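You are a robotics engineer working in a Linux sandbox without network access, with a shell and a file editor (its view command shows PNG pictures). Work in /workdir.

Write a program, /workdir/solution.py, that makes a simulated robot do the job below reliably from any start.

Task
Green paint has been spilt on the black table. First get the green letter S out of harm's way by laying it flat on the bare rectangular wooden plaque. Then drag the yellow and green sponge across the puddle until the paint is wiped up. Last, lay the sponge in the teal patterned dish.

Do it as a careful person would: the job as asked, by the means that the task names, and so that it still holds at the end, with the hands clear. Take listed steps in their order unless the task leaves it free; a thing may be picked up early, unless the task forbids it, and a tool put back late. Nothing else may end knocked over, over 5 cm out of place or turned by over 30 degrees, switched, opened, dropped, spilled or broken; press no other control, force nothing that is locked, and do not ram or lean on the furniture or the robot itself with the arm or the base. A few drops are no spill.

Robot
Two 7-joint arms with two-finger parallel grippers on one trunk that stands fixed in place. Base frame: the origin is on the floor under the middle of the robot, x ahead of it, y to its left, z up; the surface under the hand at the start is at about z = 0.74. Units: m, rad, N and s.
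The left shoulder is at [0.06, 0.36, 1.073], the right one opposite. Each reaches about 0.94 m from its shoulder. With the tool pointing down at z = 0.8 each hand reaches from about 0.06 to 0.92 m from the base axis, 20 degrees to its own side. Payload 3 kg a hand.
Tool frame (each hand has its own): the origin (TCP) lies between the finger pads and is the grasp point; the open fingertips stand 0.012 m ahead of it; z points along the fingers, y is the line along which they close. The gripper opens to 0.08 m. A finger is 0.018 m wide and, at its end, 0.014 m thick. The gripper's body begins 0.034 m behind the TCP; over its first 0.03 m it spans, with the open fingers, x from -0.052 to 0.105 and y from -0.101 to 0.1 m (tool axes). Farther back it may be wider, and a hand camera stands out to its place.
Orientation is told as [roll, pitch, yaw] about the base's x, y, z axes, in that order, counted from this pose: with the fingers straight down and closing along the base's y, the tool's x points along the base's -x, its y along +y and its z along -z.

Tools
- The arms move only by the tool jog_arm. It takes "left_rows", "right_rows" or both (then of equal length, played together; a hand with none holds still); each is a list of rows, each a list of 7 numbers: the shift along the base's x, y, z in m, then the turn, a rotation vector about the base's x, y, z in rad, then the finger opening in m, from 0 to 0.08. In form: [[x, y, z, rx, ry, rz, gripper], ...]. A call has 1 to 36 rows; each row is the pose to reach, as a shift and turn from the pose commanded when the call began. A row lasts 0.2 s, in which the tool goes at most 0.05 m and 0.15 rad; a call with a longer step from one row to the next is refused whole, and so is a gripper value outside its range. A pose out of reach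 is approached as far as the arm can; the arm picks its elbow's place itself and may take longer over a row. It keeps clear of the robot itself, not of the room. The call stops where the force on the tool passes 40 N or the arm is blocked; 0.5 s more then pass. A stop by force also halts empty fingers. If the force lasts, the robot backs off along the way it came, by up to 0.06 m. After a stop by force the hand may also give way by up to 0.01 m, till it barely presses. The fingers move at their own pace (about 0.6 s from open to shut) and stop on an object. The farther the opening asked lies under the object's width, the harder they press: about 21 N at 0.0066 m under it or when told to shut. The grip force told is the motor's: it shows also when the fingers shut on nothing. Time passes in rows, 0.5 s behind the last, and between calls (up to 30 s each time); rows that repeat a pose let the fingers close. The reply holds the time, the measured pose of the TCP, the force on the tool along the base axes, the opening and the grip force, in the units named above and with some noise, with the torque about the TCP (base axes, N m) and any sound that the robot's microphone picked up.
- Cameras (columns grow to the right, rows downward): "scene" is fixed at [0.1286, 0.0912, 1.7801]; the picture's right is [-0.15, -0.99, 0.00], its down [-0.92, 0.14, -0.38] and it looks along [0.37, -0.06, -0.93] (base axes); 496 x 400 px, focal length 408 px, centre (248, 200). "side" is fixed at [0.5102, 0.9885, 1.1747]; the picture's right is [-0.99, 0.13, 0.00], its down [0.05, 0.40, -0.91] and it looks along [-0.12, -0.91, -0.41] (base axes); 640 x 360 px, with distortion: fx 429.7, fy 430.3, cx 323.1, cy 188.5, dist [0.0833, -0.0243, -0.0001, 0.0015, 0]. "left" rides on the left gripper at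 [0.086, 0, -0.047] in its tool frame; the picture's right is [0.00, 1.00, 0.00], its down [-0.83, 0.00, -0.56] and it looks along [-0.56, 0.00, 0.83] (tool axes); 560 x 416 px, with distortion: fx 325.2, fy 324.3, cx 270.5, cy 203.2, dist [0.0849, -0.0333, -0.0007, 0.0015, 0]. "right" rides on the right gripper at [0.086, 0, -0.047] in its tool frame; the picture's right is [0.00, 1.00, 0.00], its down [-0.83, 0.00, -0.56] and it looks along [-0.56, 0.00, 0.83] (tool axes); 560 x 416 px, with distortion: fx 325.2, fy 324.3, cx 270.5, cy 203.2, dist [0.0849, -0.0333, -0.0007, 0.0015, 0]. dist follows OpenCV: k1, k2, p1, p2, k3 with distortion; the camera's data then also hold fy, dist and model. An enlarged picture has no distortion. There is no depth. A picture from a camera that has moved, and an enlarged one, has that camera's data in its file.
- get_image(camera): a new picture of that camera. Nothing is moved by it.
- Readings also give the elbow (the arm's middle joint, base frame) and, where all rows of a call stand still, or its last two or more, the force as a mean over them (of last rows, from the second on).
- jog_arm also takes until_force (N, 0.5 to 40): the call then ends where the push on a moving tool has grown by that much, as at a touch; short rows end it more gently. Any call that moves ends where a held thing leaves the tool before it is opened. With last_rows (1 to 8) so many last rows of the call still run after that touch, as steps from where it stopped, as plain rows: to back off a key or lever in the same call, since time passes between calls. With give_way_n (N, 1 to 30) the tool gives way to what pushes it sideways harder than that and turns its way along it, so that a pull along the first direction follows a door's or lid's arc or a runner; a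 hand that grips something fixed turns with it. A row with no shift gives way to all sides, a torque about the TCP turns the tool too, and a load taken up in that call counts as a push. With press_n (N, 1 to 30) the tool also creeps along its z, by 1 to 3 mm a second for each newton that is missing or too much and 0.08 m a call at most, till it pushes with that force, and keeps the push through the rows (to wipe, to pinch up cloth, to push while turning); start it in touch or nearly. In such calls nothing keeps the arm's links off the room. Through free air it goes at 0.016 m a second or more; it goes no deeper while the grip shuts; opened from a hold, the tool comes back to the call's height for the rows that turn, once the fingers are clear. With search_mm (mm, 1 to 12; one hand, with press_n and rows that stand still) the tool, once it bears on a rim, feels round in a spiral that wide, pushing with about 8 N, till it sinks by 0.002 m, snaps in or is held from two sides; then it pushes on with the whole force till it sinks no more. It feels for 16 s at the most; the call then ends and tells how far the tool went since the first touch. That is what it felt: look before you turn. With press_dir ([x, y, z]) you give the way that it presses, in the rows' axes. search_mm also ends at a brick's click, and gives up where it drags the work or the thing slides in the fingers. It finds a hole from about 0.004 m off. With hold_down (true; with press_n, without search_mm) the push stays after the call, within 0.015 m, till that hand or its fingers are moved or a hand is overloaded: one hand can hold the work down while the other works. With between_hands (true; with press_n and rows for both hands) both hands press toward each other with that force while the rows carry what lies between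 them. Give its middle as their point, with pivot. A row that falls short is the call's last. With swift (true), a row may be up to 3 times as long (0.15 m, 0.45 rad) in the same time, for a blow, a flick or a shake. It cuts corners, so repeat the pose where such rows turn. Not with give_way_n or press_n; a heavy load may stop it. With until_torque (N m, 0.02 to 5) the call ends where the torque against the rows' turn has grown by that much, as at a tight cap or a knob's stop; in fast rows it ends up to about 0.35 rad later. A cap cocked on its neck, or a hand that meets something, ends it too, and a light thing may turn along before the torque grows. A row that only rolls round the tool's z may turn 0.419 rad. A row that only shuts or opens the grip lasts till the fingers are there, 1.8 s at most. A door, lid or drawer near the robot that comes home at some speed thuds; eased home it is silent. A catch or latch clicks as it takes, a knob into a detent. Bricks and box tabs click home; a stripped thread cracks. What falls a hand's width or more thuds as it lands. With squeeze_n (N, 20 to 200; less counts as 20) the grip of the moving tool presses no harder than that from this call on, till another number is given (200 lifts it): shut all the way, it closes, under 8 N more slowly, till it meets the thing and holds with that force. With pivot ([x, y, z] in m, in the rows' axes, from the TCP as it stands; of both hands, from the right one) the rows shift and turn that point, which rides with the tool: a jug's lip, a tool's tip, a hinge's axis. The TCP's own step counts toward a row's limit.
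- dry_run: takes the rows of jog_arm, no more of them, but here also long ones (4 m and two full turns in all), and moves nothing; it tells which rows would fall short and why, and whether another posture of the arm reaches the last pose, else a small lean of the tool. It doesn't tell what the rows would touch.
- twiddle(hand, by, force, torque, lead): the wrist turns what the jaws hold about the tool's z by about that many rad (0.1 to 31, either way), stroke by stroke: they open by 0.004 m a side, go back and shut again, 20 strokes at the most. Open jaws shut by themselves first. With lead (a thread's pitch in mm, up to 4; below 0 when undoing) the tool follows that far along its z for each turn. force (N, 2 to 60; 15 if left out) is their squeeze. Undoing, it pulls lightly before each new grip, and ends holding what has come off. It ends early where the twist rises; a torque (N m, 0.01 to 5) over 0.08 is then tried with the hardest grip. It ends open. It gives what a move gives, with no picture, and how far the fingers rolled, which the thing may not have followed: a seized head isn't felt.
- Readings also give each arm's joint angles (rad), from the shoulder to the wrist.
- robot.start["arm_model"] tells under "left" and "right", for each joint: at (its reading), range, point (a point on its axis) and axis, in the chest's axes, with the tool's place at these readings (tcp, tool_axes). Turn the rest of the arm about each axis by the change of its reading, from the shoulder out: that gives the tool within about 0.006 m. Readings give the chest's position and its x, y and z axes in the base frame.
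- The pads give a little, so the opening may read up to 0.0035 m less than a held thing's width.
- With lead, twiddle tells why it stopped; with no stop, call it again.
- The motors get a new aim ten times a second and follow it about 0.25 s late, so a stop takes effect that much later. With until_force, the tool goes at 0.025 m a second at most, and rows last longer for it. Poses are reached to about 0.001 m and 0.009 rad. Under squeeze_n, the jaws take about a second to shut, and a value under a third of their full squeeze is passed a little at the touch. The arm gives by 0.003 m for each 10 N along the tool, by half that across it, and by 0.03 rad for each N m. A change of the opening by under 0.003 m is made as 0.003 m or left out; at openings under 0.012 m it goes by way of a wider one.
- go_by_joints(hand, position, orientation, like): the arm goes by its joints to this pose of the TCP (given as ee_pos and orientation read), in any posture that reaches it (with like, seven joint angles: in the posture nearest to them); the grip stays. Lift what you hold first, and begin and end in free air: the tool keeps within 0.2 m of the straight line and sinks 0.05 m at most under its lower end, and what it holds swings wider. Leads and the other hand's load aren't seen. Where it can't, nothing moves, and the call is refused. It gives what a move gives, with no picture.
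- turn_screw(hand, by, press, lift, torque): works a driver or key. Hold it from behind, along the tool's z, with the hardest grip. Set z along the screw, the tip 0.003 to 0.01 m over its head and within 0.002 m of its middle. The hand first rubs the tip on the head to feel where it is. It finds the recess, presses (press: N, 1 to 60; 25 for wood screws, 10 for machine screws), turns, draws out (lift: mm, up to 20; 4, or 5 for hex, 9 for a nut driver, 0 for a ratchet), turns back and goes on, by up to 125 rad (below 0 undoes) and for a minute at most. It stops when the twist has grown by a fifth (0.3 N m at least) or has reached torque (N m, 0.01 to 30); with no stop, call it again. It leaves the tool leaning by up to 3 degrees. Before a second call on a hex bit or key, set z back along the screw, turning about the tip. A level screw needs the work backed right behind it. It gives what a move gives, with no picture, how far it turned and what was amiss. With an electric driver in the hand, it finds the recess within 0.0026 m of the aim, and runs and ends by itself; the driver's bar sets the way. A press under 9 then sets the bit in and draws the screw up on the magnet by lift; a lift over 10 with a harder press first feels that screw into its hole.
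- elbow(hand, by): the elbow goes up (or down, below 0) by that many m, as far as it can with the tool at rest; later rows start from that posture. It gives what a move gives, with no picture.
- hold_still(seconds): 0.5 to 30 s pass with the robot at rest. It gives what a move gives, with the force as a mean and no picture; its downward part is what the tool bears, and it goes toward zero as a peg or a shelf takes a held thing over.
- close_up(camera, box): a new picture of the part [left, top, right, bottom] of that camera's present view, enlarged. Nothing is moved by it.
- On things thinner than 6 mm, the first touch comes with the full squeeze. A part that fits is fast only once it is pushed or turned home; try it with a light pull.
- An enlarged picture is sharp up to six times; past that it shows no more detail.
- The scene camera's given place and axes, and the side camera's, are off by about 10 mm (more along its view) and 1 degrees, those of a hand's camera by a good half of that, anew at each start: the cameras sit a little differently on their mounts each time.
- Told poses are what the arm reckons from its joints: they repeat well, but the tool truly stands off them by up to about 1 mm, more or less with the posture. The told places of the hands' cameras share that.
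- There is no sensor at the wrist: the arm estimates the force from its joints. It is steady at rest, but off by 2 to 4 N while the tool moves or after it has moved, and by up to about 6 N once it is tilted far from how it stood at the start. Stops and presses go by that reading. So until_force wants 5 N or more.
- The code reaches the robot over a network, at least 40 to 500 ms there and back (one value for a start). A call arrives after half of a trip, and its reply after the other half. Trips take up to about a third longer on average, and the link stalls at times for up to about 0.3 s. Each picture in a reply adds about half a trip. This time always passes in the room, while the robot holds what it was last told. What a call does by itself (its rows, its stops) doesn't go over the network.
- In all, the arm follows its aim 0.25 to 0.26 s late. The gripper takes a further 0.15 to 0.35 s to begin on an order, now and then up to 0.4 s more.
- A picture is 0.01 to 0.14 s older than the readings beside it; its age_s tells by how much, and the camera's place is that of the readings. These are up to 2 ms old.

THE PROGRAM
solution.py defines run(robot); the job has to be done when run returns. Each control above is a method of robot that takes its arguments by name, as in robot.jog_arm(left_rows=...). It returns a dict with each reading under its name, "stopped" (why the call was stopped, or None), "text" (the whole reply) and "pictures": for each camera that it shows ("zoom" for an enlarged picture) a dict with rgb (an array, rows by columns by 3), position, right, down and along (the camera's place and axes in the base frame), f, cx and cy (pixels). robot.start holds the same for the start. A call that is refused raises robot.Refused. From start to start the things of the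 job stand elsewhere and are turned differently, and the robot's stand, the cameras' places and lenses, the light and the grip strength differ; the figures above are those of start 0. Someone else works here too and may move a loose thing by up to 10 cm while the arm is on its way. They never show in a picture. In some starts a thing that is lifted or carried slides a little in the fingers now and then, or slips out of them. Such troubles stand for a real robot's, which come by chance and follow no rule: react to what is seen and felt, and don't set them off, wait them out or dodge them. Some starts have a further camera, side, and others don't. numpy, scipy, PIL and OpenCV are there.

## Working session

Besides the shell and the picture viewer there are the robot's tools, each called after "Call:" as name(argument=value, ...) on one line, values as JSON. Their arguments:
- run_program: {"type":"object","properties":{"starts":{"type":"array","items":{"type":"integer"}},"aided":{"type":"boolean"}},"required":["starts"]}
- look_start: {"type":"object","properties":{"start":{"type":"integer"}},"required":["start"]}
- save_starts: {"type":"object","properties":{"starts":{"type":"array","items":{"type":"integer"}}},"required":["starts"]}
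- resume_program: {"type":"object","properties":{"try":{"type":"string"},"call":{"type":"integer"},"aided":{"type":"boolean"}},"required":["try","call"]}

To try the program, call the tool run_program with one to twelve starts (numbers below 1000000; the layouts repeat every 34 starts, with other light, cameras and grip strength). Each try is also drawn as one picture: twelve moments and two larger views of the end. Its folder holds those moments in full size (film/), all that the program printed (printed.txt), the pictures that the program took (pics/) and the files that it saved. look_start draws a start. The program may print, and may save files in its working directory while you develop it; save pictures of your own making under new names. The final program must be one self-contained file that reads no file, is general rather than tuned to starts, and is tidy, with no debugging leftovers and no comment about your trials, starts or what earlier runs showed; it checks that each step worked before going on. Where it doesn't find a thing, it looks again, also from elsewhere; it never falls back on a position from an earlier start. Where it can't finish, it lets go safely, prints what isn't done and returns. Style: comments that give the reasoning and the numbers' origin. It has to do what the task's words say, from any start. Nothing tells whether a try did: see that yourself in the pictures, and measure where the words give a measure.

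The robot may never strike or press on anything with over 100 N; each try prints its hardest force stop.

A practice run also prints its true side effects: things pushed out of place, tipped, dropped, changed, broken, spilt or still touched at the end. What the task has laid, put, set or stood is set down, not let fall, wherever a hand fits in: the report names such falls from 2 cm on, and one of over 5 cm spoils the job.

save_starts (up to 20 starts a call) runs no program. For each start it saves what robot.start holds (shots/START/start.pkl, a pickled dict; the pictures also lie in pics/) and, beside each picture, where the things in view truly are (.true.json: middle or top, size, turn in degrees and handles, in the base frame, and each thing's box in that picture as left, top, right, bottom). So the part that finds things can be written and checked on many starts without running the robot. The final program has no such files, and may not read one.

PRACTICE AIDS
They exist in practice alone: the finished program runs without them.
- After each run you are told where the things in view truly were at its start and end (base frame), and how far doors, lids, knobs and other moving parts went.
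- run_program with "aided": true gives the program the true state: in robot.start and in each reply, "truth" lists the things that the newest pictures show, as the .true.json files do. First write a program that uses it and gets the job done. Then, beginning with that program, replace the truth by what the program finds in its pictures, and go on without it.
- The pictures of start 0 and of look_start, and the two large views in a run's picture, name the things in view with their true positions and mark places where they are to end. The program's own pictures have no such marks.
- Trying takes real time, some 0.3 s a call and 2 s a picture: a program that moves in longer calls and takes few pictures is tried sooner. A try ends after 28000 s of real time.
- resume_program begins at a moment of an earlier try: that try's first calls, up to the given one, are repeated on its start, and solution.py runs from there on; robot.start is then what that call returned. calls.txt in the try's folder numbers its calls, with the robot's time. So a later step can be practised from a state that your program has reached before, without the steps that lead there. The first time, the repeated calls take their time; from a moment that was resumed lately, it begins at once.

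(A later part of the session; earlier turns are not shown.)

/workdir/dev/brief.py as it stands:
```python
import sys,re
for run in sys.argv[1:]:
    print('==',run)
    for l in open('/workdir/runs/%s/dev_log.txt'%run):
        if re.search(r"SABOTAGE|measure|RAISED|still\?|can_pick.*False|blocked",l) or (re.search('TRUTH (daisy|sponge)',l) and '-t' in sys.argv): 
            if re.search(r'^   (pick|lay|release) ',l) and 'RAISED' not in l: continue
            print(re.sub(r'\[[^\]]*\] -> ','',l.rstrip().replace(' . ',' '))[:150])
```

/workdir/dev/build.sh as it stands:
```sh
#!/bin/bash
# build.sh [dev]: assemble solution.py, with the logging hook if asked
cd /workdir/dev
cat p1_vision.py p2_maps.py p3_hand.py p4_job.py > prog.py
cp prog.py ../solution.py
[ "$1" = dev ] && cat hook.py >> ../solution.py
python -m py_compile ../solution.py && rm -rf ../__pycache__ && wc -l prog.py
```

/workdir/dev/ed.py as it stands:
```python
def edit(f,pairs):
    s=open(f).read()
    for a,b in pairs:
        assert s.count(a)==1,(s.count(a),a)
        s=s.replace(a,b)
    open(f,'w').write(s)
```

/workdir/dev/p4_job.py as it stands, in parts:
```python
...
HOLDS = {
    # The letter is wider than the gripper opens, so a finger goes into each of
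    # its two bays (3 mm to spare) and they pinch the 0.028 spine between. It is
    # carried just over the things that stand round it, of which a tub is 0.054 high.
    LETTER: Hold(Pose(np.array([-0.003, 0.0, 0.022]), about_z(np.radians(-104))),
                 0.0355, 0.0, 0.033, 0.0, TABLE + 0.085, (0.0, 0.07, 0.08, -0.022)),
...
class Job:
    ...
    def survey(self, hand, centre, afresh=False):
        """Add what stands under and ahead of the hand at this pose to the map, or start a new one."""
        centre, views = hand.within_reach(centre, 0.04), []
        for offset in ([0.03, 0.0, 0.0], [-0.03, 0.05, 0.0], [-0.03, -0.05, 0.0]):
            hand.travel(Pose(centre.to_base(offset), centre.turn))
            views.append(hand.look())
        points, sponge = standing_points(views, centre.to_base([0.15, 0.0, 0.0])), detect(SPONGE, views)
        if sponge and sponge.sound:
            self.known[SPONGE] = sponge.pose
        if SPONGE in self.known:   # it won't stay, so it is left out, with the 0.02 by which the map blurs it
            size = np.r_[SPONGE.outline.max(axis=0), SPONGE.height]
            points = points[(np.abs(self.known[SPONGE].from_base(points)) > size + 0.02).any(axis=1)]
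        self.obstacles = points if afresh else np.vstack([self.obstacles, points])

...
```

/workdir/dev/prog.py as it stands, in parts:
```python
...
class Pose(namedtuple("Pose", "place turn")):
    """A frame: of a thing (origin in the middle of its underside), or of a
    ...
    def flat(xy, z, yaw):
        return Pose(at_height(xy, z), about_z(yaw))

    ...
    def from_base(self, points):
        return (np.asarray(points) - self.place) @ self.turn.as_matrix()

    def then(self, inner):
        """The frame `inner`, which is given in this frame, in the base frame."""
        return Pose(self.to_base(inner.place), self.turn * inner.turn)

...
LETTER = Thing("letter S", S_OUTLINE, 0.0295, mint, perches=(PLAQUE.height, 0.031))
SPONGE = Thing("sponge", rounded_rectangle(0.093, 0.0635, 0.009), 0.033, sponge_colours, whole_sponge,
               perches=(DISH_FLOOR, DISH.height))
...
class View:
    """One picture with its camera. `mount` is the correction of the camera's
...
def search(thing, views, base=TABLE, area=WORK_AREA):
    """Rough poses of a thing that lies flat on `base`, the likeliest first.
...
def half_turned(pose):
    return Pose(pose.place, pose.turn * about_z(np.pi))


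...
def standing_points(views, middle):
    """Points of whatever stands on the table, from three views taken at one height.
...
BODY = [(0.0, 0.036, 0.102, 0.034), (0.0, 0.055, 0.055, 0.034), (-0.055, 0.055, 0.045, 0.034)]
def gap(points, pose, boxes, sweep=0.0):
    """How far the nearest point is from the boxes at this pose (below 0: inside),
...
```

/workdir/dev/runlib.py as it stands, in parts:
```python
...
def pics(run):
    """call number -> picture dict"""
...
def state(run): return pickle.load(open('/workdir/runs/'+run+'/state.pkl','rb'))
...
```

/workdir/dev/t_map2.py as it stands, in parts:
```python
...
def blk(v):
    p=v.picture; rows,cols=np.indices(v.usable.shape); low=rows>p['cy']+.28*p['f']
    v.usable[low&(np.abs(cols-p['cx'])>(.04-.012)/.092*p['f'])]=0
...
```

View /workdir/dev/a.png

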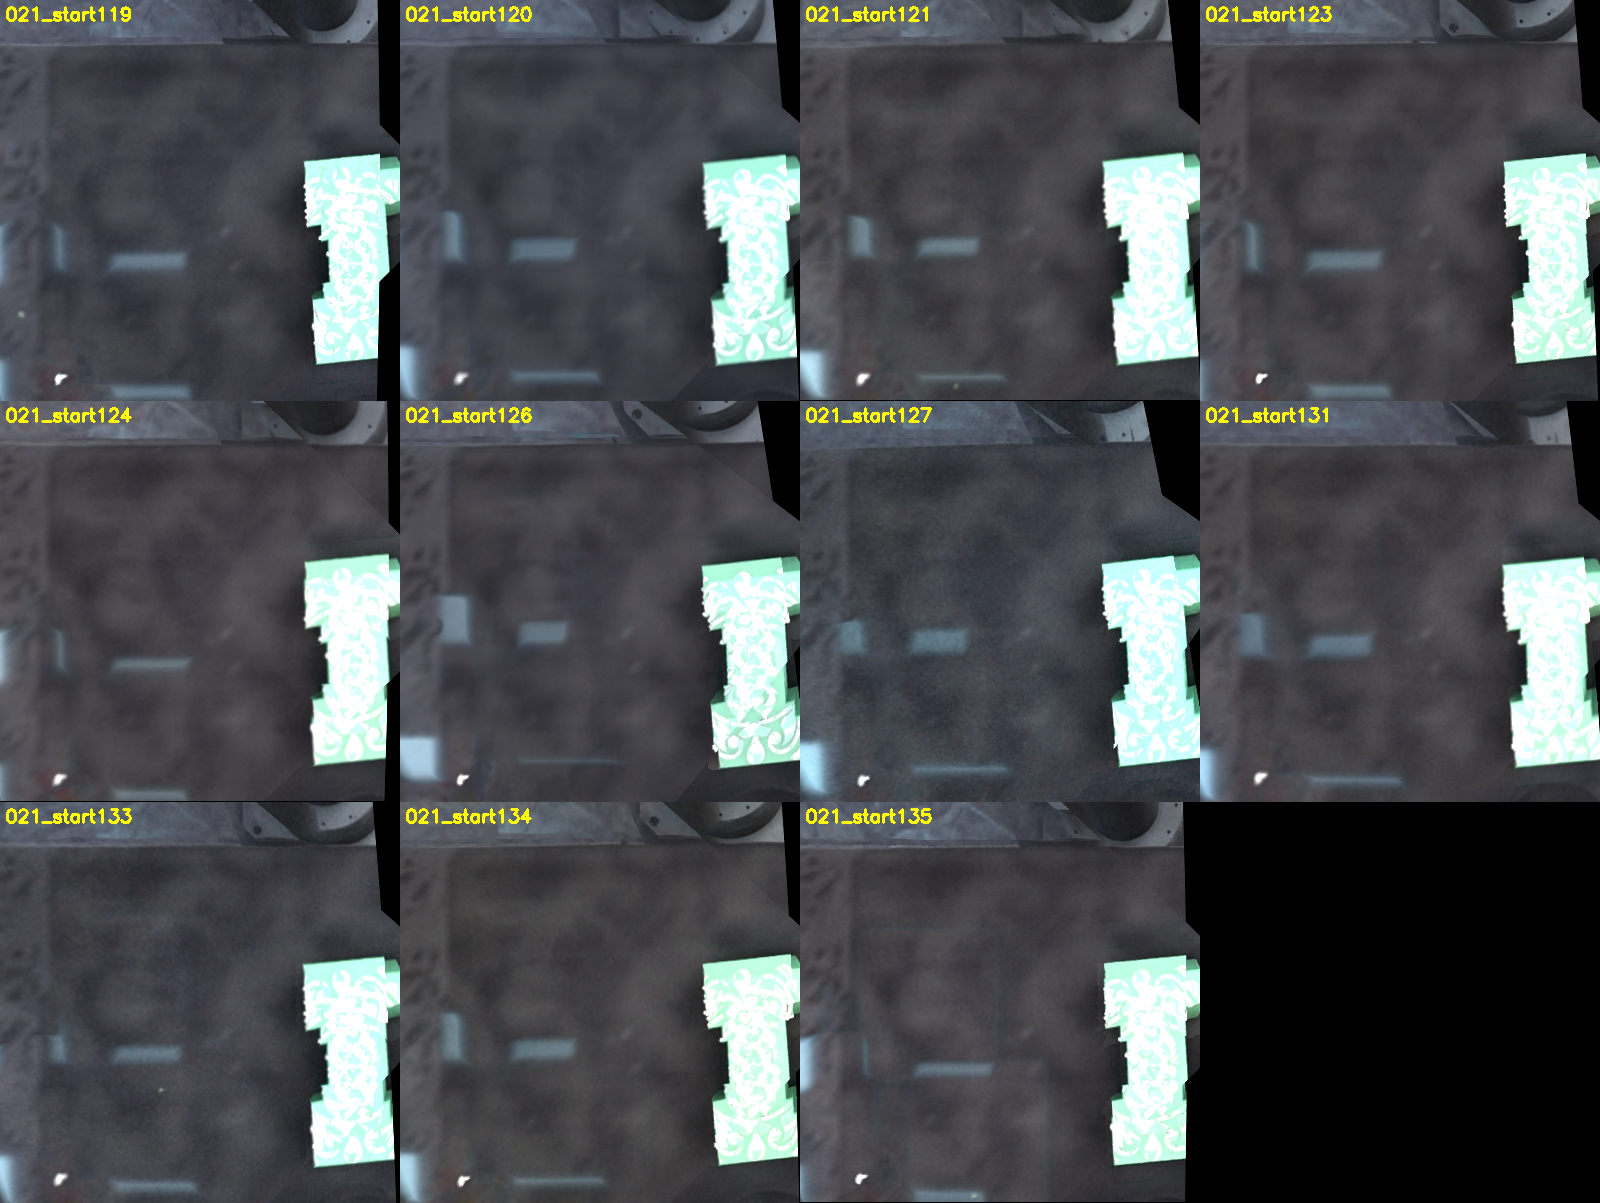

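```bash
cd /workdir/dev; cat > t_pick.py <<'EOF'
import sys; from runlib import *; from prog import *
from t_map2 import blk
from multiprocessing import Pool
def job(run):
    L=open(f'/workdir/runs/{run}/dev_log.txt').read().split('\n'); pp=pics(run); st=state(run); out=[]
    for i,l in enumerate(L):
        if 'can_pick' in l:
            ns=[int(l.split()[0]) for l in L[:i] if 'picture left' in l][-3:]
            m=[re.search(r'Fit\(P\((\S+) (\S+) (\S+) y(\S+) ',l) for l in L[:i] if 'measure . left letter' in l and 'Fit' in l][-1]
            x,y,z,yaw=map(float,m.groups()); S=Pose.flat([x,y],z,np.radians(yaw))
            vs=[View(pp[n],st['left']) for n in ns]
            for v in vs: blk(v)
            pts=standing_points(vs,S.place); g=S.then(HOLDS[LETTER].grip); o=f'{run} S {x} {y} {yaw} {l.split()[-1]}'
            for p in (g,half_turned(g)):
                d=np.array([gap(q[None],p,BODY) for q in pts[np.linalg.norm(pts-p.place,axis=1)<.2]]); q=pts[np.linalg.norm(pts-p.place,axis=1)<.2]
                o+=' | %.0f n%d at %s'%(d.min()*1000,(d<-.005).sum(),np.round((q[d.argmin()]-[x,y,.74])*1000))
            out.append(o)
    return '\n'.join(out)
if __name__=='__main__':
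    cv2.setNumThreads(1)
    with Pool(2) as p:
        for o in p.imap(job,sys.argv[1:]): print(o,flush=True)
EOF
python t_pick.py $(ls ../runs | grep -E "^02[01]")
```

```text
020_start102 S 0.6883 0.0742 0.2 True | -2 n0 at [53. 82. 58.] | 19 n0 at [-67. -29.  37.]
020_start103 S 0.688 0.0246 0.7 True | -2 n0 at [44. 83. 58.] | 16 n0 at [-10. -49.  40.]
020_start105 S 0.6393 0.0242 -0.0 True | 1 n0 at [ 18. 108.  55.] | 16 n0 at [-78. -15.  40.]
020_start106 S 0.6877 0.0228 -0.0 True | 1 n0 at [50. 76. 55.] | 16 n0 at [-13. -50.  40.]
020_start108 S 0.739 -0.0264 0.1 True | 3 n0 at [65. 77. 55.] | 16 n0 at [-10. -46.  40.]
020_start109 S 0.6873 0.0243 0.3 True | 1 n0 at [54. 81. 55.] | 19 n0 at [ 69. -27.  37.]
020_start110 S 0.6384 0.0238 0.3 True | 1 n0 at [28. 99. 55.] | 19 n0 at [  7. -21.  37.]
020_start110 S 0.7231 -0.0018 2.9 False | -34 n15 at [18. 47. 97.] | -8 n4 at [ 18.  44. 100.]
020_start110 S 0.6709 -0.0001 4.8 True | 2 n0 at [ 10. 111.  55.] | -4 n0 at [  19. -111.   67.]
020_start111 S 0.5635 0.0173 -1.9 True | -1 n0 at [66. 94. 61.] | 19 n0 at [-68. -17.  37.]
020_start113 S 0.6783 0.0538 13.4 True | 5 n0 at [ 45. 111.  52.] | 9 n0 at [  42. -120.  100.]
020_start115 S 0.6433 0.0415 1.6 True | 14 n0 at [ 38. 108.  43.] | -1 n0 at [  17. -114.   82.]
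020_start116 S 0.6881 0.0245 0.4 True | -5 n4 at [47. 80. 61.] | 13 n0 at [ -7. -42.  43.]
020_start117 S 0.6384 0.0243 0.5 True | -2 n0 at [37. 90. 58.] | 19 n0 at [-59. -51.  37.]
020_start117 S 0.6318 0.0316 7.0 True | 1 n0 at [28. 94. 55.] | 19 n0 at [-47. -59.  37.]
021_start119 S 0.64 0.0148 -5.9 True | 1 n0 at [53. 96. 55.] | 19 n0 at [-73.  -6.  37.]
021_start120 S 0.6387 0.0735 0.4 True | 1 n0 at [57. 80. 55.] | 19 n0 at [  9. -37.  37.]
021_start121 S 0.639 0.074 0.8 True | -2 n0 at [51. 82. 58.] | 19 n0 at [18. 55. 37.]
021_start121 S 0.6901 0.0583 0.4 True | -2 n0 at [-18. 110.  58.] | 3 n0 at [   6. -118.  100.]
021_start121 S 0.6849 0.0578 2.2 True | 1 n0 at [-16. 113.  55.] | 2 n0 at [  11. -118.  100.]
021_start123 S 0.6706 0.0209 -178.7 True | 19 n0 at [ 34. -42.  37.] | 1 n0 at [67. 87. 55.]
021_start124 S 0.6385 0.0227 0.1 True | 1 n0 at [28. 94. 55.] | 13 n0 at [ -8. -41.  43.]
021_start126 S 0.6884 0.0739 0.5 True | -2 n0 at [41. 88. 58.] | 16 n0 at [ 62. -38.  40.]
021_start126 S 0.6872 0.0764 1.3 False | -28 n7 at [24. 44. 85.] | -8 n5 at [30. 41. 88.]
021_start126 S 0.6355 0.0789 3.7 True | 9 n0 at [ 67. 107.  55.] | 19 n0 at [-71.  14.  37.]
021_start127 S 0.7095 0.0577 7.7 True | 6 n0 at [ 58. 107.  58.] | 19 n0 at [-68. -16.  37.]
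021_start131 S 0.7384 0.0234 -0.0 True | 1 n0 at [51. 82. 55.] | 19 n0 at [ -3. -44.  37.]
021_start131 S 0.6738 0.0462 0.7 True | 7 n0 at [64. 98. 49.] | 19 n0 at [-47.  53.  37.]
021_start131 S 0.676 0.0508 8.5 True | 15 n0 at [65. 99. 49.] | 19 n0 at [11. 57. 37.]
021_start133 S 0.6576 0.0147 3.8 True | 1 n0 at [59. 93. 55.] | 19 n0 at [-73. -12.  37.]
021_start134 S 0.6886 0.0245 0.9 True | 1 n0 at [31. 96. 55.] | 19 n0 at [ 31. -30.  37.]
021_start135 S 0.6389 0.0229 -0.1 True | 1 n0 at [ 18. 106.  55.] | 19 n0 at [-72.  -5.  37.]
021_start135 S 0.6391 0.0263 0.1 True | 4 n0 at [ 15. 106.  52.] | 13 n0 at [-78.  -8.  43.]
021_start142 S 0.7384 -0.0256 0.7 True | -2 n0 at [ 18. 104.  58.] | 19 n0 at [-72.  -7.  37.]
```

```bash
cd /workdir/dev; python - <<'EOF'
from ed import edit
edit('p4_job.py',[
('''        if SPONGE in self.known:   # it won't stay, so it is left out, with the 0.02 by which the map blurs it
            size = np.r_[SPONGE.outline.max(axis=0), SPONGE.height]
            points = points[(np.abs(self.known[SPONGE].from_base(points)) > size + 0.02).any(axis=1)]
''','''        # The sponge won't stay, so it is left out, with the 0.02 by which the map blurs it.
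        # So is the air over the letter, where its repeating pattern makes for false matches.
        for thing, margin in ((SPONGE, 0.02), (LETTER, 0.0)):
            if thing in self.known:
                offsets = np.abs(self.known[thing].from_base(points)[:, :2])
                points = points[(offsets > thing.outline.max(axis=0) + margin).any(axis=1)]
'''),
])
EOF
./build.sh dev
```

```text
1181 prog.py
```

Call:
run_program(starts=[142,146,148,152,156,159,162,164,165,176,180,184])

```text
start 142: the program ran to its end; ended at 406 s after 155 calls; force stops 0; side effects: none; picture: runs/022_start142/film.png
truly, at the start (base frame, m): daisy letter middle [0.738, -0.026, 0.758], turned -90.0 degrees; bare plaque middle [0.519, 0.319, 0.749], turned 29.0 degrees; sponge middle [0.489, -0.134, 0.756]; patterned dish top [0.548, -0.353, 0.745], turned 78.0 degrees; patterned dish middle [0.548, -0.353, 0.75], turned 78.0 degrees; filler crumb middle [0.569, 0.152, 0.741], turned -90.0 degrees; stencilled serif letter middle [0.613, 0.106, 0.755], turned -90.0 degrees; mosaic letter middle [0.718, 0.272, 0.755], turned -90.0 degrees; filler crumb middle [0.712, -0.132, 0.741], turned -39.0 degrees; tub lid middle [0.804, 0.11, 0.789], turned -144.0 degrees; flowered mug middle [0.811, -0.195, 0.791], turned -154.0 degrees; stencilled tee letter middle [0.715, 0.399, 0.755], turned -90.0 degrees; filler tub middle [0.804, 0.11, 0.765], turned -144.0 degrees
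truly, at the end (base frame, m): daisy letter middle [0.518, 0.321, 0.776], turned -58.0 degrees; bare plaque middle [0.519, 0.319, 0.749], turned 29.0 degrees; sponge middle [0.548, -0.353, 0.761]; patterned dish top [0.548, -0.353, 0.745], turned 78.0 degrees; patterned dish middle [0.548, -0.353, 0.75], turned 78.0 degrees
truly, parts that move: phone cover turns from 0 (shut) to 175 (open) degrees: -0 at the start, -0 to -0 on the way, -0 at the end
Done.

start 146: the program ran to its end; ended at 407 s after 160 calls; force stops 0; side effects: none; picture: runs/022_start146/film.png
truly, at the start (base frame, m): daisy letter middle [0.743, 0.014, 0.758], turned -89.0 degrees; bare plaque middle [0.51, 0.339, 0.749], turned 12.0 degrees; sponge middle [0.594, -0.173, 0.756]; patterned dish top [0.561, -0.38, 0.745], turned 94.0 degrees; patterned dish middle [0.561, -0.38, 0.75], turned 94.0 degrees; filler crumb middle [0.569, 0.202, 0.741], turned -90.0 degrees; stencilled serif letter middle [0.613, 0.156, 0.755], turned -90.0 degrees; flowered mug middle [0.811, -0.145, 0.791], turned -154.0 degrees; filler crumb middle [0.712, -0.082, 0.741], turned -39.0 degrees; mosaic letter middle [0.718, 0.322, 0.755], turned -90.0 degrees; tub lid middle [0.804, 0.16, 0.789], turned -144.0 degrees; filler tub middle [0.804, 0.16, 0.765], turned -144.0 degrees; stencilled tee letter middle [0.715, 0.449, 0.755], turned -90.0 degrees
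truly, at the end (base frame, m): daisy letter middle [0.509, 0.339, 0.776], turned -78.0 degrees; bare plaque middle [0.51, 0.339, 0.749], turned 12.0 degrees; sponge middle [0.557, -0.336, 0.761]; patterned dish top [0.561, -0.38, 0.745], turned 94.0 degrees; patterned dish middle [0.561, -0.38, 0.75], turned 94.0 degrees; stencilled tee letter middle [0.715, 0.449, 0.755], turned -90.0 degrees
truly, parts that move: phone cover turns from 0 (shut) to 175 (open) degrees: -0 at the start, -0 to -0 on the way, -0 at the end
Done.

start 148: the program ran to its end; ended at 379 s after 159 calls; force stops 0; side effects: none; picture: runs/022_start148/film.png
truly, at the start (base frame, m): daisy letter middle [0.688, -0.026, 0.758], turned -90.0 degrees; bare plaque middle [0.468, 0.339, 0.749], turned 83.0 degrees; sponge middle [0.476, -0.192, 0.756]; patterned dish top [0.487, -0.433, 0.745], turned 126.0 degrees; tub lid middle [0.754, 0.11, 0.789], turned -144.0 degrees; mosaic letter middle [0.668, 0.272, 0.755], turned -90.0 degrees; stencilled serif letter middle [0.563, 0.106, 0.755], turned -90.0 degrees; filler tub middle [0.754, 0.11, 0.765], turned -144.0 degrees; patterned dish middle [0.487, -0.433, 0.75], turned 126.0 degrees; jar lid middle [0.878, 0.032, 0.805], turned -97.0 degrees; stencilled tee letter middle [0.665, 0.399, 0.755], turned -90.0 degrees; jar lid middle [0.917, 0.284, 0.819], turned -155.0 degrees; mint paint jar middle [0.878, 0.032, 0.775], turned -97.0 degrees; flowered mug middle [0.761, -0.195, 0.791], turned -154.0 degrees; sage paint jar middle [0.917, 0.284, 0.782], turned -155.0 degrees; filler crumb middle [0.662, -0.132, 0.741], turned -39.0 degrees
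truly, at the end (base frame, m): daisy letter middle [0.466, 0.338, 0.776], turned -4.0 degrees; bare plaque middle [0.468, 0.339, 0.749], turned 83.0 degrees; sponge middle [0.488, -0.434, 0.761]; patterned dish top [0.487, -0.433, 0.745], turned 126.0 degrees; patterned dish middle [0.487, -0.433, 0.75], turned 126.0 degrees; filler crumb middle [0.586, 0.489, 0.741], turned 14.0 degrees; stencilled tee letter middle [0.665, 0.399, 0.755], turned -90.0 degrees
truly, parts that move: phone cover turns from 0 (shut) to 175 (open) degrees: -0 at the start, -0 to -0 on the way, -0 at the end
Done.

start 152: the program ran to its end; ended at 487 s after 202 calls; force stops 0; side effects: none; picture: runs/022_start152/film.png
truly, at the start (base frame, m): daisy letter middle [0.722, 0.005, 0.758], turned 95.0 degrees; bare plaque middle [0.463, 0.39, 0.749], turned 90.0 degrees; sponge middle [0.447, -0.118, 0.756]; patterned dish top [0.478, -0.417, 0.745], turned 81.0 degrees; stencilled serif letter middle [0.563, 0.156, 0.755], turned -90.0 degrees; filler crumb middle [0.519, 0.202, 0.741], turned -90.0 degrees; mosaic letter middle [0.668, 0.322, 0.755], turned -90.0 degrees; flowered mug middle [0.761, -0.145, 0.791], turned -154.0 degrees; filler crumb middle [0.662, -0.082, 0.741], turned -39.0 degrees; tub lid middle [0.754, 0.16, 0.789], turned -144.0 degrees; patterned dish middle [0.478, -0.417, 0.75], turned 81.0 degrees; filler tub middle [0.754, 0.16, 0.765], turned -144.0 degrees; stencilled tee letter middle [0.665, 0.449, 0.755], turned -90.0 degrees
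truly, at the end (base frame, m): daisy letter middle [0.464, 0.391, 0.776], turned 180.0 degrees; bare plaque middle [0.463, 0.39, 0.749], turned 90.0 degrees; sponge middle [0.478, -0.417, 0.761]; patterned dish top [0.478, -0.417, 0.745], turned 81.0 degrees; filler crumb middle [0.586, 0.539, 0.741], turned 14.0 degrees; patterned dish middle [0.478, -0.417, 0.75], turned 81.0 degrees; stencilled tee letter middle [0.665, 0.449, 0.755], turned -90.0 degrees
truly, parts that move: phone cover turns from 0 (shut) to 175 (open) degrees: -0 at the start, -0 to -0 on the way, -0 at the end
the letter S has moved
Done.

start 156: the program ran to its end; ended at 448 s after 161 calls; force stops 0; side effects: none; picture: runs/022_start156/film.png
truly, at the start (base frame, m): daisy letter middle [0.688, 0.024, 0.758], turned -90.0 degrees; bare plaque middle [0.478, 0.422, 0.749], turned 106.0 degrees; sponge middle [0.462, -0.129, 0.756]; patterned dish top [0.544, -0.373, 0.745], turned 86.0 degrees; flowered mug middle [0.761, -0.145, 0.791], turned -154.0 degrees; filler crumb middle [0.662, -0.082, 0.741], turned -39.0 degrees; tub lid middle [0.754, 0.161, 0.789], turned -144.0 degrees; stencilled serif letter middle [0.563, 0.157, 0.755], turned -90.0 degrees; patterned dish middle [0.544, -0.373, 0.75], turned 86.0 degrees; mosaic letter middle [0.668, 0.323, 0.755], turned -90.0 degrees; filler tub middle [0.754, 0.161, 0.765], turned -144.0 degrees; jar lid middle [0.878, 0.083, 0.805], turned -97.0 degrees; stencilled tee letter middle [0.665, 0.449, 0.755], turned -90.0 degrees; jar lid middle [0.917, 0.334, 0.819], turned -155.0 degrees; mint paint jar middle [0.878, 0.083, 0.775], turned -97.0 degrees; sage paint jar middle [0.917, 0.334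, 0.782], turned -155.0 degrees
truly, at the end (base frame, m): daisy letter middle [0.477, 0.422, 0.776], turned 18.0 degrees; bare plaque middle [0.478, 0.422, 0.749], turned 107.0 degrees; sponge middle [0.547, -0.332, 0.761]; patterned dish top [0.544, -0.373, 0.745], turned 86.0 degrees; filler crumb middle [0.586, 0.539, 0.741], turned 14.0 degrees; patterned dish middle [0.544, -0.373, 0.75], turned 86.0 degrees; stencilled tee letter middle [0.665, 0.449, 0.755], turned -90.0 degrees
truly, parts that move: phone cover turns from 0 (shut) to 175 (open) degrees: -0 at the start, -0 to -0 on the way, -0 at the end
Done.

start 159: the program ran to its end; ended at 418 s after 150 calls; force stops 0; side effects: none; picture: runs/022_start159/film.png
truly, at the start (base frame, m): daisy letter middle [0.588, 0.024, 0.758], turned -90.0 degrees; bare plaque middle [0.36, 0.402, 0.749], turned -6.0 degrees; sponge middle [0.382, -0.149, 0.756]; patterned dish top [0.383, -0.348, 0.745], turned -150.0 degrees; stencilled serif letter middle [0.463, 0.157, 0.755], turned -90.0 degrees; filler crumb middle [0.419, 0.202, 0.741], turned -90.0 degrees; mosaic letter middle [0.568, 0.323, 0.755], turned -90.0 degrees; flowered mug middle [0.661, -0.145, 0.791], turned -154.0 degrees; tub lid middle [0.654, 0.16, 0.789], turned -144.0 degrees; filler tub middle [0.654, 0.16, 0.765], turned -144.0 degrees; filler crumb middle [0.562, -0.082, 0.741], turned -39.0 degrees; stencilled tee letter middle [0.565, 0.449, 0.755], turned -90.0 degrees; patterned dish middle [0.383, -0.348, 0.75], turned -150.0 degrees; jar lid middle [0.778, 0.082, 0.805], turned -97.0 degrees; jar lid middle [0.817, 0.334, 0.819], turned -155.0 degrees; mint paint jar middle [0.778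, 0.082, 0.775], turned -97.0 degrees
truly, at the end (base frame, m): daisy letter middle [0.359, 0.404, 0.776], turned -92.0 degrees; bare plaque middle [0.36, 0.402, 0.749], turned -6.0 degrees; sponge middle [0.384, -0.348, 0.761]; patterned dish top [0.383, -0.348, 0.745], turned -150.0 degrees; filler crumb middle [0.486, 0.539, 0.741], turned 14.0 degrees; stencilled tee letter middle [0.565, 0.449, 0.755], turned -90.0 degrees; patterned dish middle [0.383, -0.348, 0.75], turned -150.0 degrees; mosaic letter middle [0.568, 0.323, 0.755], turned -90.0 degrees
truly, parts that move: phone cover turns from 0 (shut) to 175 (open) degrees: -0 at the start, -0 to -0 on the way, -0 at the end
Done.

start 162: the program ran to its end; ended at 416 s after 150 calls; force stops 0; side effects: none; picture: runs/022_start162/film.png
truly, at the start (base frame, m): daisy letter middle [0.638, -0.026, 0.758], turned -90.0 degrees; bare plaque middle [0.417, 0.318, 0.749], turned 173.0 degrees; sponge middle [0.41, -0.167, 0.756]; patterned dish top [0.453, -0.456, 0.745], turned -113.0 degrees; flowered mug middle [0.711, -0.195, 0.791], turned -154.0 degrees; patterned dish middle [0.453, -0.456, 0.75], turned -113.0 degrees; tub lid middle [0.704, 0.11, 0.789], turned -144.0 degrees; mosaic letter middle [0.618, 0.272, 0.755], turned -90.0 degrees; filler crumb middle [0.612, -0.132, 0.741], turned -39.0 degrees; filler tub middle [0.704, 0.11, 0.765], turned -144.0 degrees; jar lid middle [0.867, 0.284, 0.819], turned -155.0 degrees; stencilled tee letter middle [0.615, 0.399, 0.755], turned -90.0 degrees; stencilled serif letter middle [0.513, 0.106, 0.755], turned -90.0 degrees; sage paint jar middle [0.867, 0.284, 0.782], turned -155.0 degrees; jar lid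 middle [0.828, 0.032, 0.805], turned -97.0 degrees; black paintbrush middle [0.943, 0.128, 0.829], turned -129.0 degrees
truly, at the end (base frame, m): daisy letter middle [0.416, 0.319, 0.776], turned -97.0 degrees; bare plaque middle [0.417, 0.318, 0.749], turned 173.0 degrees; sponge middle [0.456, -0.447, 0.761]; patterned dish top [0.453, -0.456, 0.745], turned -113.0 degrees; patterned dish middle [0.453, -0.456, 0.75], turned -113.0 degrees; stencilled tee letter middle [0.615, 0.399, 0.755], turned -90.0 degrees
truly, parts that move: phone cover turns from 0 (shut) to 175 (open) degrees: -0 at the start, -0 to -0 on the way, -0 at the end
Done.

start 164: the program ran to its end; ended at 395 s after 161 calls; force stops 0; side effects: none; picture: runs/022_start164/film.png
truly, at the start (base frame, m): daisy letter middle [0.738, 0.024, 0.758], turned -90.0 degrees; bare plaque middle [0.516, 0.408, 0.749], turned -87.0 degrees; sponge middle [0.503, -0.152, 0.756]; patterned dish top [0.525, -0.384, 0.745], turned 125.0 degrees; stencilled serif letter middle [0.613, 0.156, 0.755], turned -90.0 degrees; filler crumb middle [0.569, 0.202, 0.741], turned -90.0 degrees; mosaic letter middle [0.718, 0.322, 0.755], turned -90.0 degrees; patterned dish middle [0.525, -0.384, 0.75], turned 125.0 degrees; tub lid middle [0.804, 0.16, 0.789], turned -144.0 degrees; filler tub middle [0.804, 0.16, 0.765], turned -144.0 degrees; stencilled tee letter middle [0.715, 0.449, 0.755], turned -90.0 degrees; flowered mug middle [0.811, -0.145, 0.791], turned -154.0 degrees; filler crumb middle [0.712, -0.082, 0.741], turned -39.0 degrees; jar lid middle [0.928, 0.082, 0.805], turned -97.0 degrees; jar lid middle [0.967, 0.334, 0.819], turned -155.0 degrees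; mint paint jar middle [0.928, 0.082, 0.775], turned -97.0 degrees
truly, at the end (base frame, m): daisy letter middle [0.513, 0.408, 0.776], turned 6.0 degrees; bare plaque middle [0.516, 0.408, 0.749], turned -86.0 degrees; sponge middle [0.525, -0.383, 0.761]; patterned dish top [0.525, -0.384, 0.745], turned 125.0 degrees; filler crumb middle [0.636, 0.539, 0.741], turned 14.0 degrees; patterned dish middle [0.525, -0.384, 0.75], turned 125.0 degrees; stencilled tee letter middle [0.715, 0.449, 0.755], turned -90.0 degrees
truly, parts that move: phone cover turns from 0 (shut) to 175 (open) degrees: -0 at the start, -0 to -0 on the way, -0 at the end
Done.

start 165: the program ran to its end; ended at 396 s after 152 calls; force stops 0; side effects: none; picture: runs/022_start165/film.png
truly, at the start (base frame, m): daisy letter middle [0.738, 0.024, 0.758], turned -90.0 degrees; bare plaque middle [0.536, 0.393, 0.749], turned -2.0 degrees; sponge middle [0.497, -0.146, 0.756]; patterned dish top [0.556, -0.384, 0.745], turned 114.0 degrees; filler crumb middle [0.569, 0.202, 0.741], turned -90.0 degrees; stencilled serif letter middle [0.613, 0.157, 0.755], turned -90.0 degrees; mosaic letter middle [0.718, 0.323, 0.755], turned -90.0 degrees; patterned dish middle [0.556, -0.384, 0.75], turned 114.0 degrees; tub lid middle [0.804, 0.161, 0.789], turned -144.0 degrees; stencilled tee letter middle [0.715, 0.449, 0.755], turned -90.0 degrees; filler tub middle [0.804, 0.161, 0.765], turned -144.0 degrees; filler crumb middle [0.712, -0.082, 0.741], turned -39.0 degrees; flowered mug middle [0.811, -0.145, 0.791], turned -154.0 degrees
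truly, at the end (base frame, m): daisy letter middle [0.536, 0.396, 0.776], turned -89.0 degrees; bare plaque middle [0.536, 0.393, 0.749], turned -2.0 degrees; sponge middle [0.553, -0.378, 0.761]; patterned dish top [0.556, -0.384, 0.745], turned 114.0 degrees; filler crumb middle [0.636, 0.539, 0.741], turned 14.0 degrees; patterned dish middle [0.556, -0.384, 0.75], turned 114.0 degrees; stencilled tee letter middle [0.715, 0.449, 0.755], turned -90.0 degrees
truly, parts that move: phone cover turns from 0 (shut) to 175 (open) degrees: -0 at the start, -0 to -0 on the way, -0 at the end
Done.

start 176: the program ran to its end; ended at 583 s after 239 calls; force stops 0; side effects: none; picture: runs/022_start176/film.png
truly, at the start (base frame, m): daisy letter middle [0.738, -0.026, 0.758], turned -90.0 degrees; bare plaque middle [0.519, 0.319, 0.749], turned 29.0 degrees; sponge middle [0.489, -0.134, 0.756]; patterned dish top [0.548, -0.353, 0.745], turned 78.0 degrees; filler crumb middle [0.569, 0.152, 0.741], turned -90.0 degrees; stencilled serif letter middle [0.613, 0.106, 0.755], turned -90.0 degrees; patterned dish middle [0.548, -0.353, 0.75], turned 78.0 degrees; flowered mug middle [0.811, -0.195, 0.791], turned -154.0 degrees; mosaic letter middle [0.718, 0.272, 0.755], turned -90.0 degrees; filler crumb middle [0.712, -0.132, 0.741], turned -39.0 degrees; tub lid middle [0.804, 0.11, 0.789], turned -144.0 degrees; filler tub middle [0.804, 0.11, 0.765], turned -144.0 degrees; stencilled tee letter middle [0.715, 0.399, 0.755], turned -90.0 degrees
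truly, at the end (base frame, m): daisy letter middle [0.52, 0.32, 0.776], turned -59.0 degrees; bare plaque middle [0.519, 0.319, 0.749], turned 29.0 degrees; sponge middle [0.548, -0.353, 0.761]; patterned dish top [0.548, -0.353, 0.745], turned 78.0 degrees; patterned dish middle [0.548, -0.353, 0.75], turned 78.0 degrees
truly, parts that move: phone cover turns from 0 (shut) to 175 (open) degrees: -0 at the start, -0 to -0 on the way, -0 at the end
the letter S has moved
Done.

start 180: the program ran to its end; ended at 420 s after 151 calls; force stops 0; side effects: none; picture: runs/022_start180/film.png
truly, at the start (base frame, m): daisy letter middle [0.743, 0.014, 0.758], turned -89.0 degrees; bare plaque middle [0.51, 0.339, 0.749], turned 12.0 degrees; sponge middle [0.594, -0.173, 0.756]; patterned dish top [0.561, -0.38, 0.745], turned 95.0 degrees; patterned dish middle [0.561, -0.38, 0.75], turned 95.0 degrees; filler crumb middle [0.569, 0.202, 0.741], turned -90.0 degrees; stencilled serif letter middle [0.613, 0.157, 0.755], turned -90.0 degrees; flowered mug middle [0.811, -0.145, 0.791], turned -154.0 degrees; mosaic letter middle [0.718, 0.323, 0.755], turned -90.0 degrees; filler crumb middle [0.712, -0.082, 0.741], turned -39.0 degrees; tub lid middle [0.804, 0.161, 0.789], turned -144.0 degrees; filler tub middle [0.804, 0.161, 0.765], turned -144.0 degrees; stencilled tee letter middle [0.715, 0.449, 0.755], turned -90.0 degrees
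truly, at the end (base frame, m): daisy letter middle [0.51, 0.341, 0.776], turned -76.0 degrees; bare plaque middle [0.51, 0.339, 0.749], turned 12.0 degrees; sponge middle [0.557, -0.336, 0.761]; patterned dish top [0.561, -0.38, 0.745], turned 95.0 degrees; patterned dish middle [0.561, -0.38, 0.75], turned 95.0 degrees; stencilled tee letter middle [0.715, 0.449, 0.755], turned -90.0 degrees
truly, parts that move: phone cover turns from 0 (shut) to 175 (open) degrees: -0 at the start, -0 to -0 on the way, -0 at the end
Done.

start 184: the program ran to its end; ended at 483 s after 176 calls; force stops 0; side effects: none; picture: runs/022_start184/film.png
truly, at the start (base frame, m): daisy letter middle [0.688, 0.024, 0.758], turned -90.0 degrees; bare plaque middle [0.453, 0.345, 0.749], turned 94.0 degrees; sponge middle [0.457, -0.193, 0.756]; patterned dish top [0.48, -0.371, 0.745], turned -86.0 degrees; mosaic letter middle [0.668, 0.322, 0.755], turned -90.0 degrees; stencilled serif letter middle [0.563, 0.156, 0.755], turned -90.0 degrees; filler crumb middle [0.519, 0.202, 0.741], turned -90.0 degrees; patterned dish middle [0.48, -0.371, 0.75], turned -86.0 degrees; tub lid middle [0.754, 0.16, 0.789], turned -144.0 degrees; filler tub middle [0.754, 0.16, 0.765], turned -144.0 degrees; stencilled tee letter middle [0.665, 0.449, 0.755], turned -90.0 degrees; flowered mug middle [0.761, -0.145, 0.791], turned -154.0 degrees; filler crumb middle [0.662, -0.082, 0.741], turned -39.0 degrees; jar lid middle [0.917, 0.334, 0.819], turned -155.0 degrees; jar lid middle [0.878, 0.082, 0.805], turned -97.0 degrees; sage paint jar middle [0.917, 0.334, 0.782], turned -155.0 degrees
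truly, at the end (base frame, m): daisy letter middle [0.452, 0.344, 0.776], turned 7.0 degrees; bare plaque middle [0.453, 0.345, 0.749], turned 94.0 degrees; sponge middle [0.481, -0.371, 0.761]; patterned dish top [0.48, -0.371, 0.745], turned -86.0 degrees; patterned dish middle [0.48, -0.371, 0.75], turned -86.0 degrees; stencilled tee letter middle [0.665, 0.449, 0.755], turned -90.0 degrees
truly, parts that move: phone cover turns from 0 (shut) to 175 (open) degrees: -0 at the start, -0 to -0 on the way, -0 at the end
the letter S has moved
Done.
```

```bash
cd /workdir/dev && cat build.sh && ls ../runs | tail -15 && python brief.py 022_start176 | head -150
```

```text
#!/bin/bash
# build.sh [dev]: assemble solution.py, with the logging hook if asked
cd /workdir/dev
cat p1_vision.py p2_maps.py p3_hand.py p4_job.py > prog.py
cp prog.py ../solution.py
[ "$1" = dev ] && cat hook.py >> ../solution.py
python -m py_compile ../solution.py && rm -rf ../__pycache__ && wc -l prog.py
021_start134
021_start135
021_start142
022_start142
022_start146
022_start148
022_start152
022_start156
022_start159
022_start162
022_start164
022_start165
022_start176
022_start180
022_start184
== 022_start176
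   measure left letter S Fit(P(0.7392 -0.0266 0.7400 y0.0 t0.0) s0.82 e2.32)
   measure left plaque Fit(P(0.5203 0.3184 0.7400 y29.3 t0.0) s1.00 e2.00)
   still? letter S Fit(P(0.7347 -0.0311 0.7400 y8.1 t0.0) s0.10 e0.07) shift 0.0064
   pick left letter S RAISED the letter S has moved
   measure left letter S Fit(P(0.8164 -0.0151 0.7400 y-2.0 t0.0) s0.80 e1.41)
   measure left letter S Fit(P(0.8165 -0.0151 0.7400 y-2.1 t0.0) s0.77 e1.45)
   measure left plaque Fit(P(0.5203 0.3188 0.7400 y29.3 t0.0) s1.00 e2.00)
   can_pick left letter S -> False
   still? letter S Fit(P(0.8167 -0.0142 0.7400 y-2.8 t0.0) s0.65 e0.45) shift 0.0009
   still? letter S Fit(P(0.8167 -0.0145 0.7400 y-2.4 t0.0) s0.62 e0.32) shift 0.0007
   measure left letter S Fit(P(0.7654 -0.0134 0.7400 y1.6 t0.0) s0.82 e1.61)
   measure left letter S Fit(P(0.7654 -0.0136 0.7400 y1.6 t0.0) s0.82 e1.56)
   measure left plaque Fit(P(0.5202 0.3185 0.7400 y29.3 t0.0) s1.00 e2.00)
   can_pick left letter S -> False
   still? letter S Fit(P(0.7654 -0.0129 0.7400 y1.7 t0.0) s0.82 e0.58) shift 0.0007
   still? letter S Fit(P(0.7652 -0.0125 0.7400 y1.8 t0.0) s0.86 e0.45) shift 0.0012
   measure left letter S Fit(P(0.7142 -0.0120 0.7400 y4.1 t0.0) s0.83 e1.62)
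   measure left letter S Fit(P(0.7143 -0.0121 0.7400 y4.2 t0.0) s0.83 e1.58)
   measure left plaque Fit(P(0.5204 0.3185 0.7400 y29.3 t0.0) s1.00 e2.00)
   still? letter S Fit(P(0.7144 -0.0119 0.7400 y4.2 t0.0) s0.81 e0.59) shift 0.0001
   still? letter S Fit(P(0.7145 -0.0113 0.7400 y4.1 t0.0) s0.71 e0.38) shift 0.0008
   still? plaque Fit(P(0.5201 0.3192 0.7400 y29.3 t0.0) s0.98 e0.31) shift 0.0007
   measure left letter S Fit(P(0.5209 0.3200 0.7580 y31.5 t0.0) s0.91 e1.71)
   measure left plaque Fit(P(0.5204 0.3184 0.7400 y29.3 t0.0) s1.00 e0.67)
   measure right dish Fit(P(0.5473 -0.3531 0.7400 y77.8 t0.0) s0.92 e2.77)
   measure right sponge Fit(P(0.4887 -0.1344 0.7400 y171.7 t0.0) s0.99 e1.99)
   still? sponge Fit(P(0.4884 -0.1337 0.7400 y171.4 t0.0) s0.99 e0.99) shift 0.0008
   still? sponge Fit(P(0.4887 -0.1340 0.7400 y171.6 t0.0) s0.98 e0.91) shift 0.0005
   still? dish Fit(P(0.5473 -0.3526 0.7400 y77.6 t0.0) s1.00 e0.33) shift 0.0005
   measure right dish Fit(P(0.5472 -0.3532 0.7400 y77.9 t0.0) s0.92 e1.84)
   measure right sponge Fit(P(0.5470 -0.3536 0.7450 y78.0 t0.0) s0.97 e1.94)
   measure left letter S Fit(P(0.5209 0.3201 0.7580 y31.5 t0.0) s0.91 e1.71)
   measure left plaque Fit(P(0.5204 0.3182 0.7400 y29.2 t0.0) s1.00 e0.65)
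```

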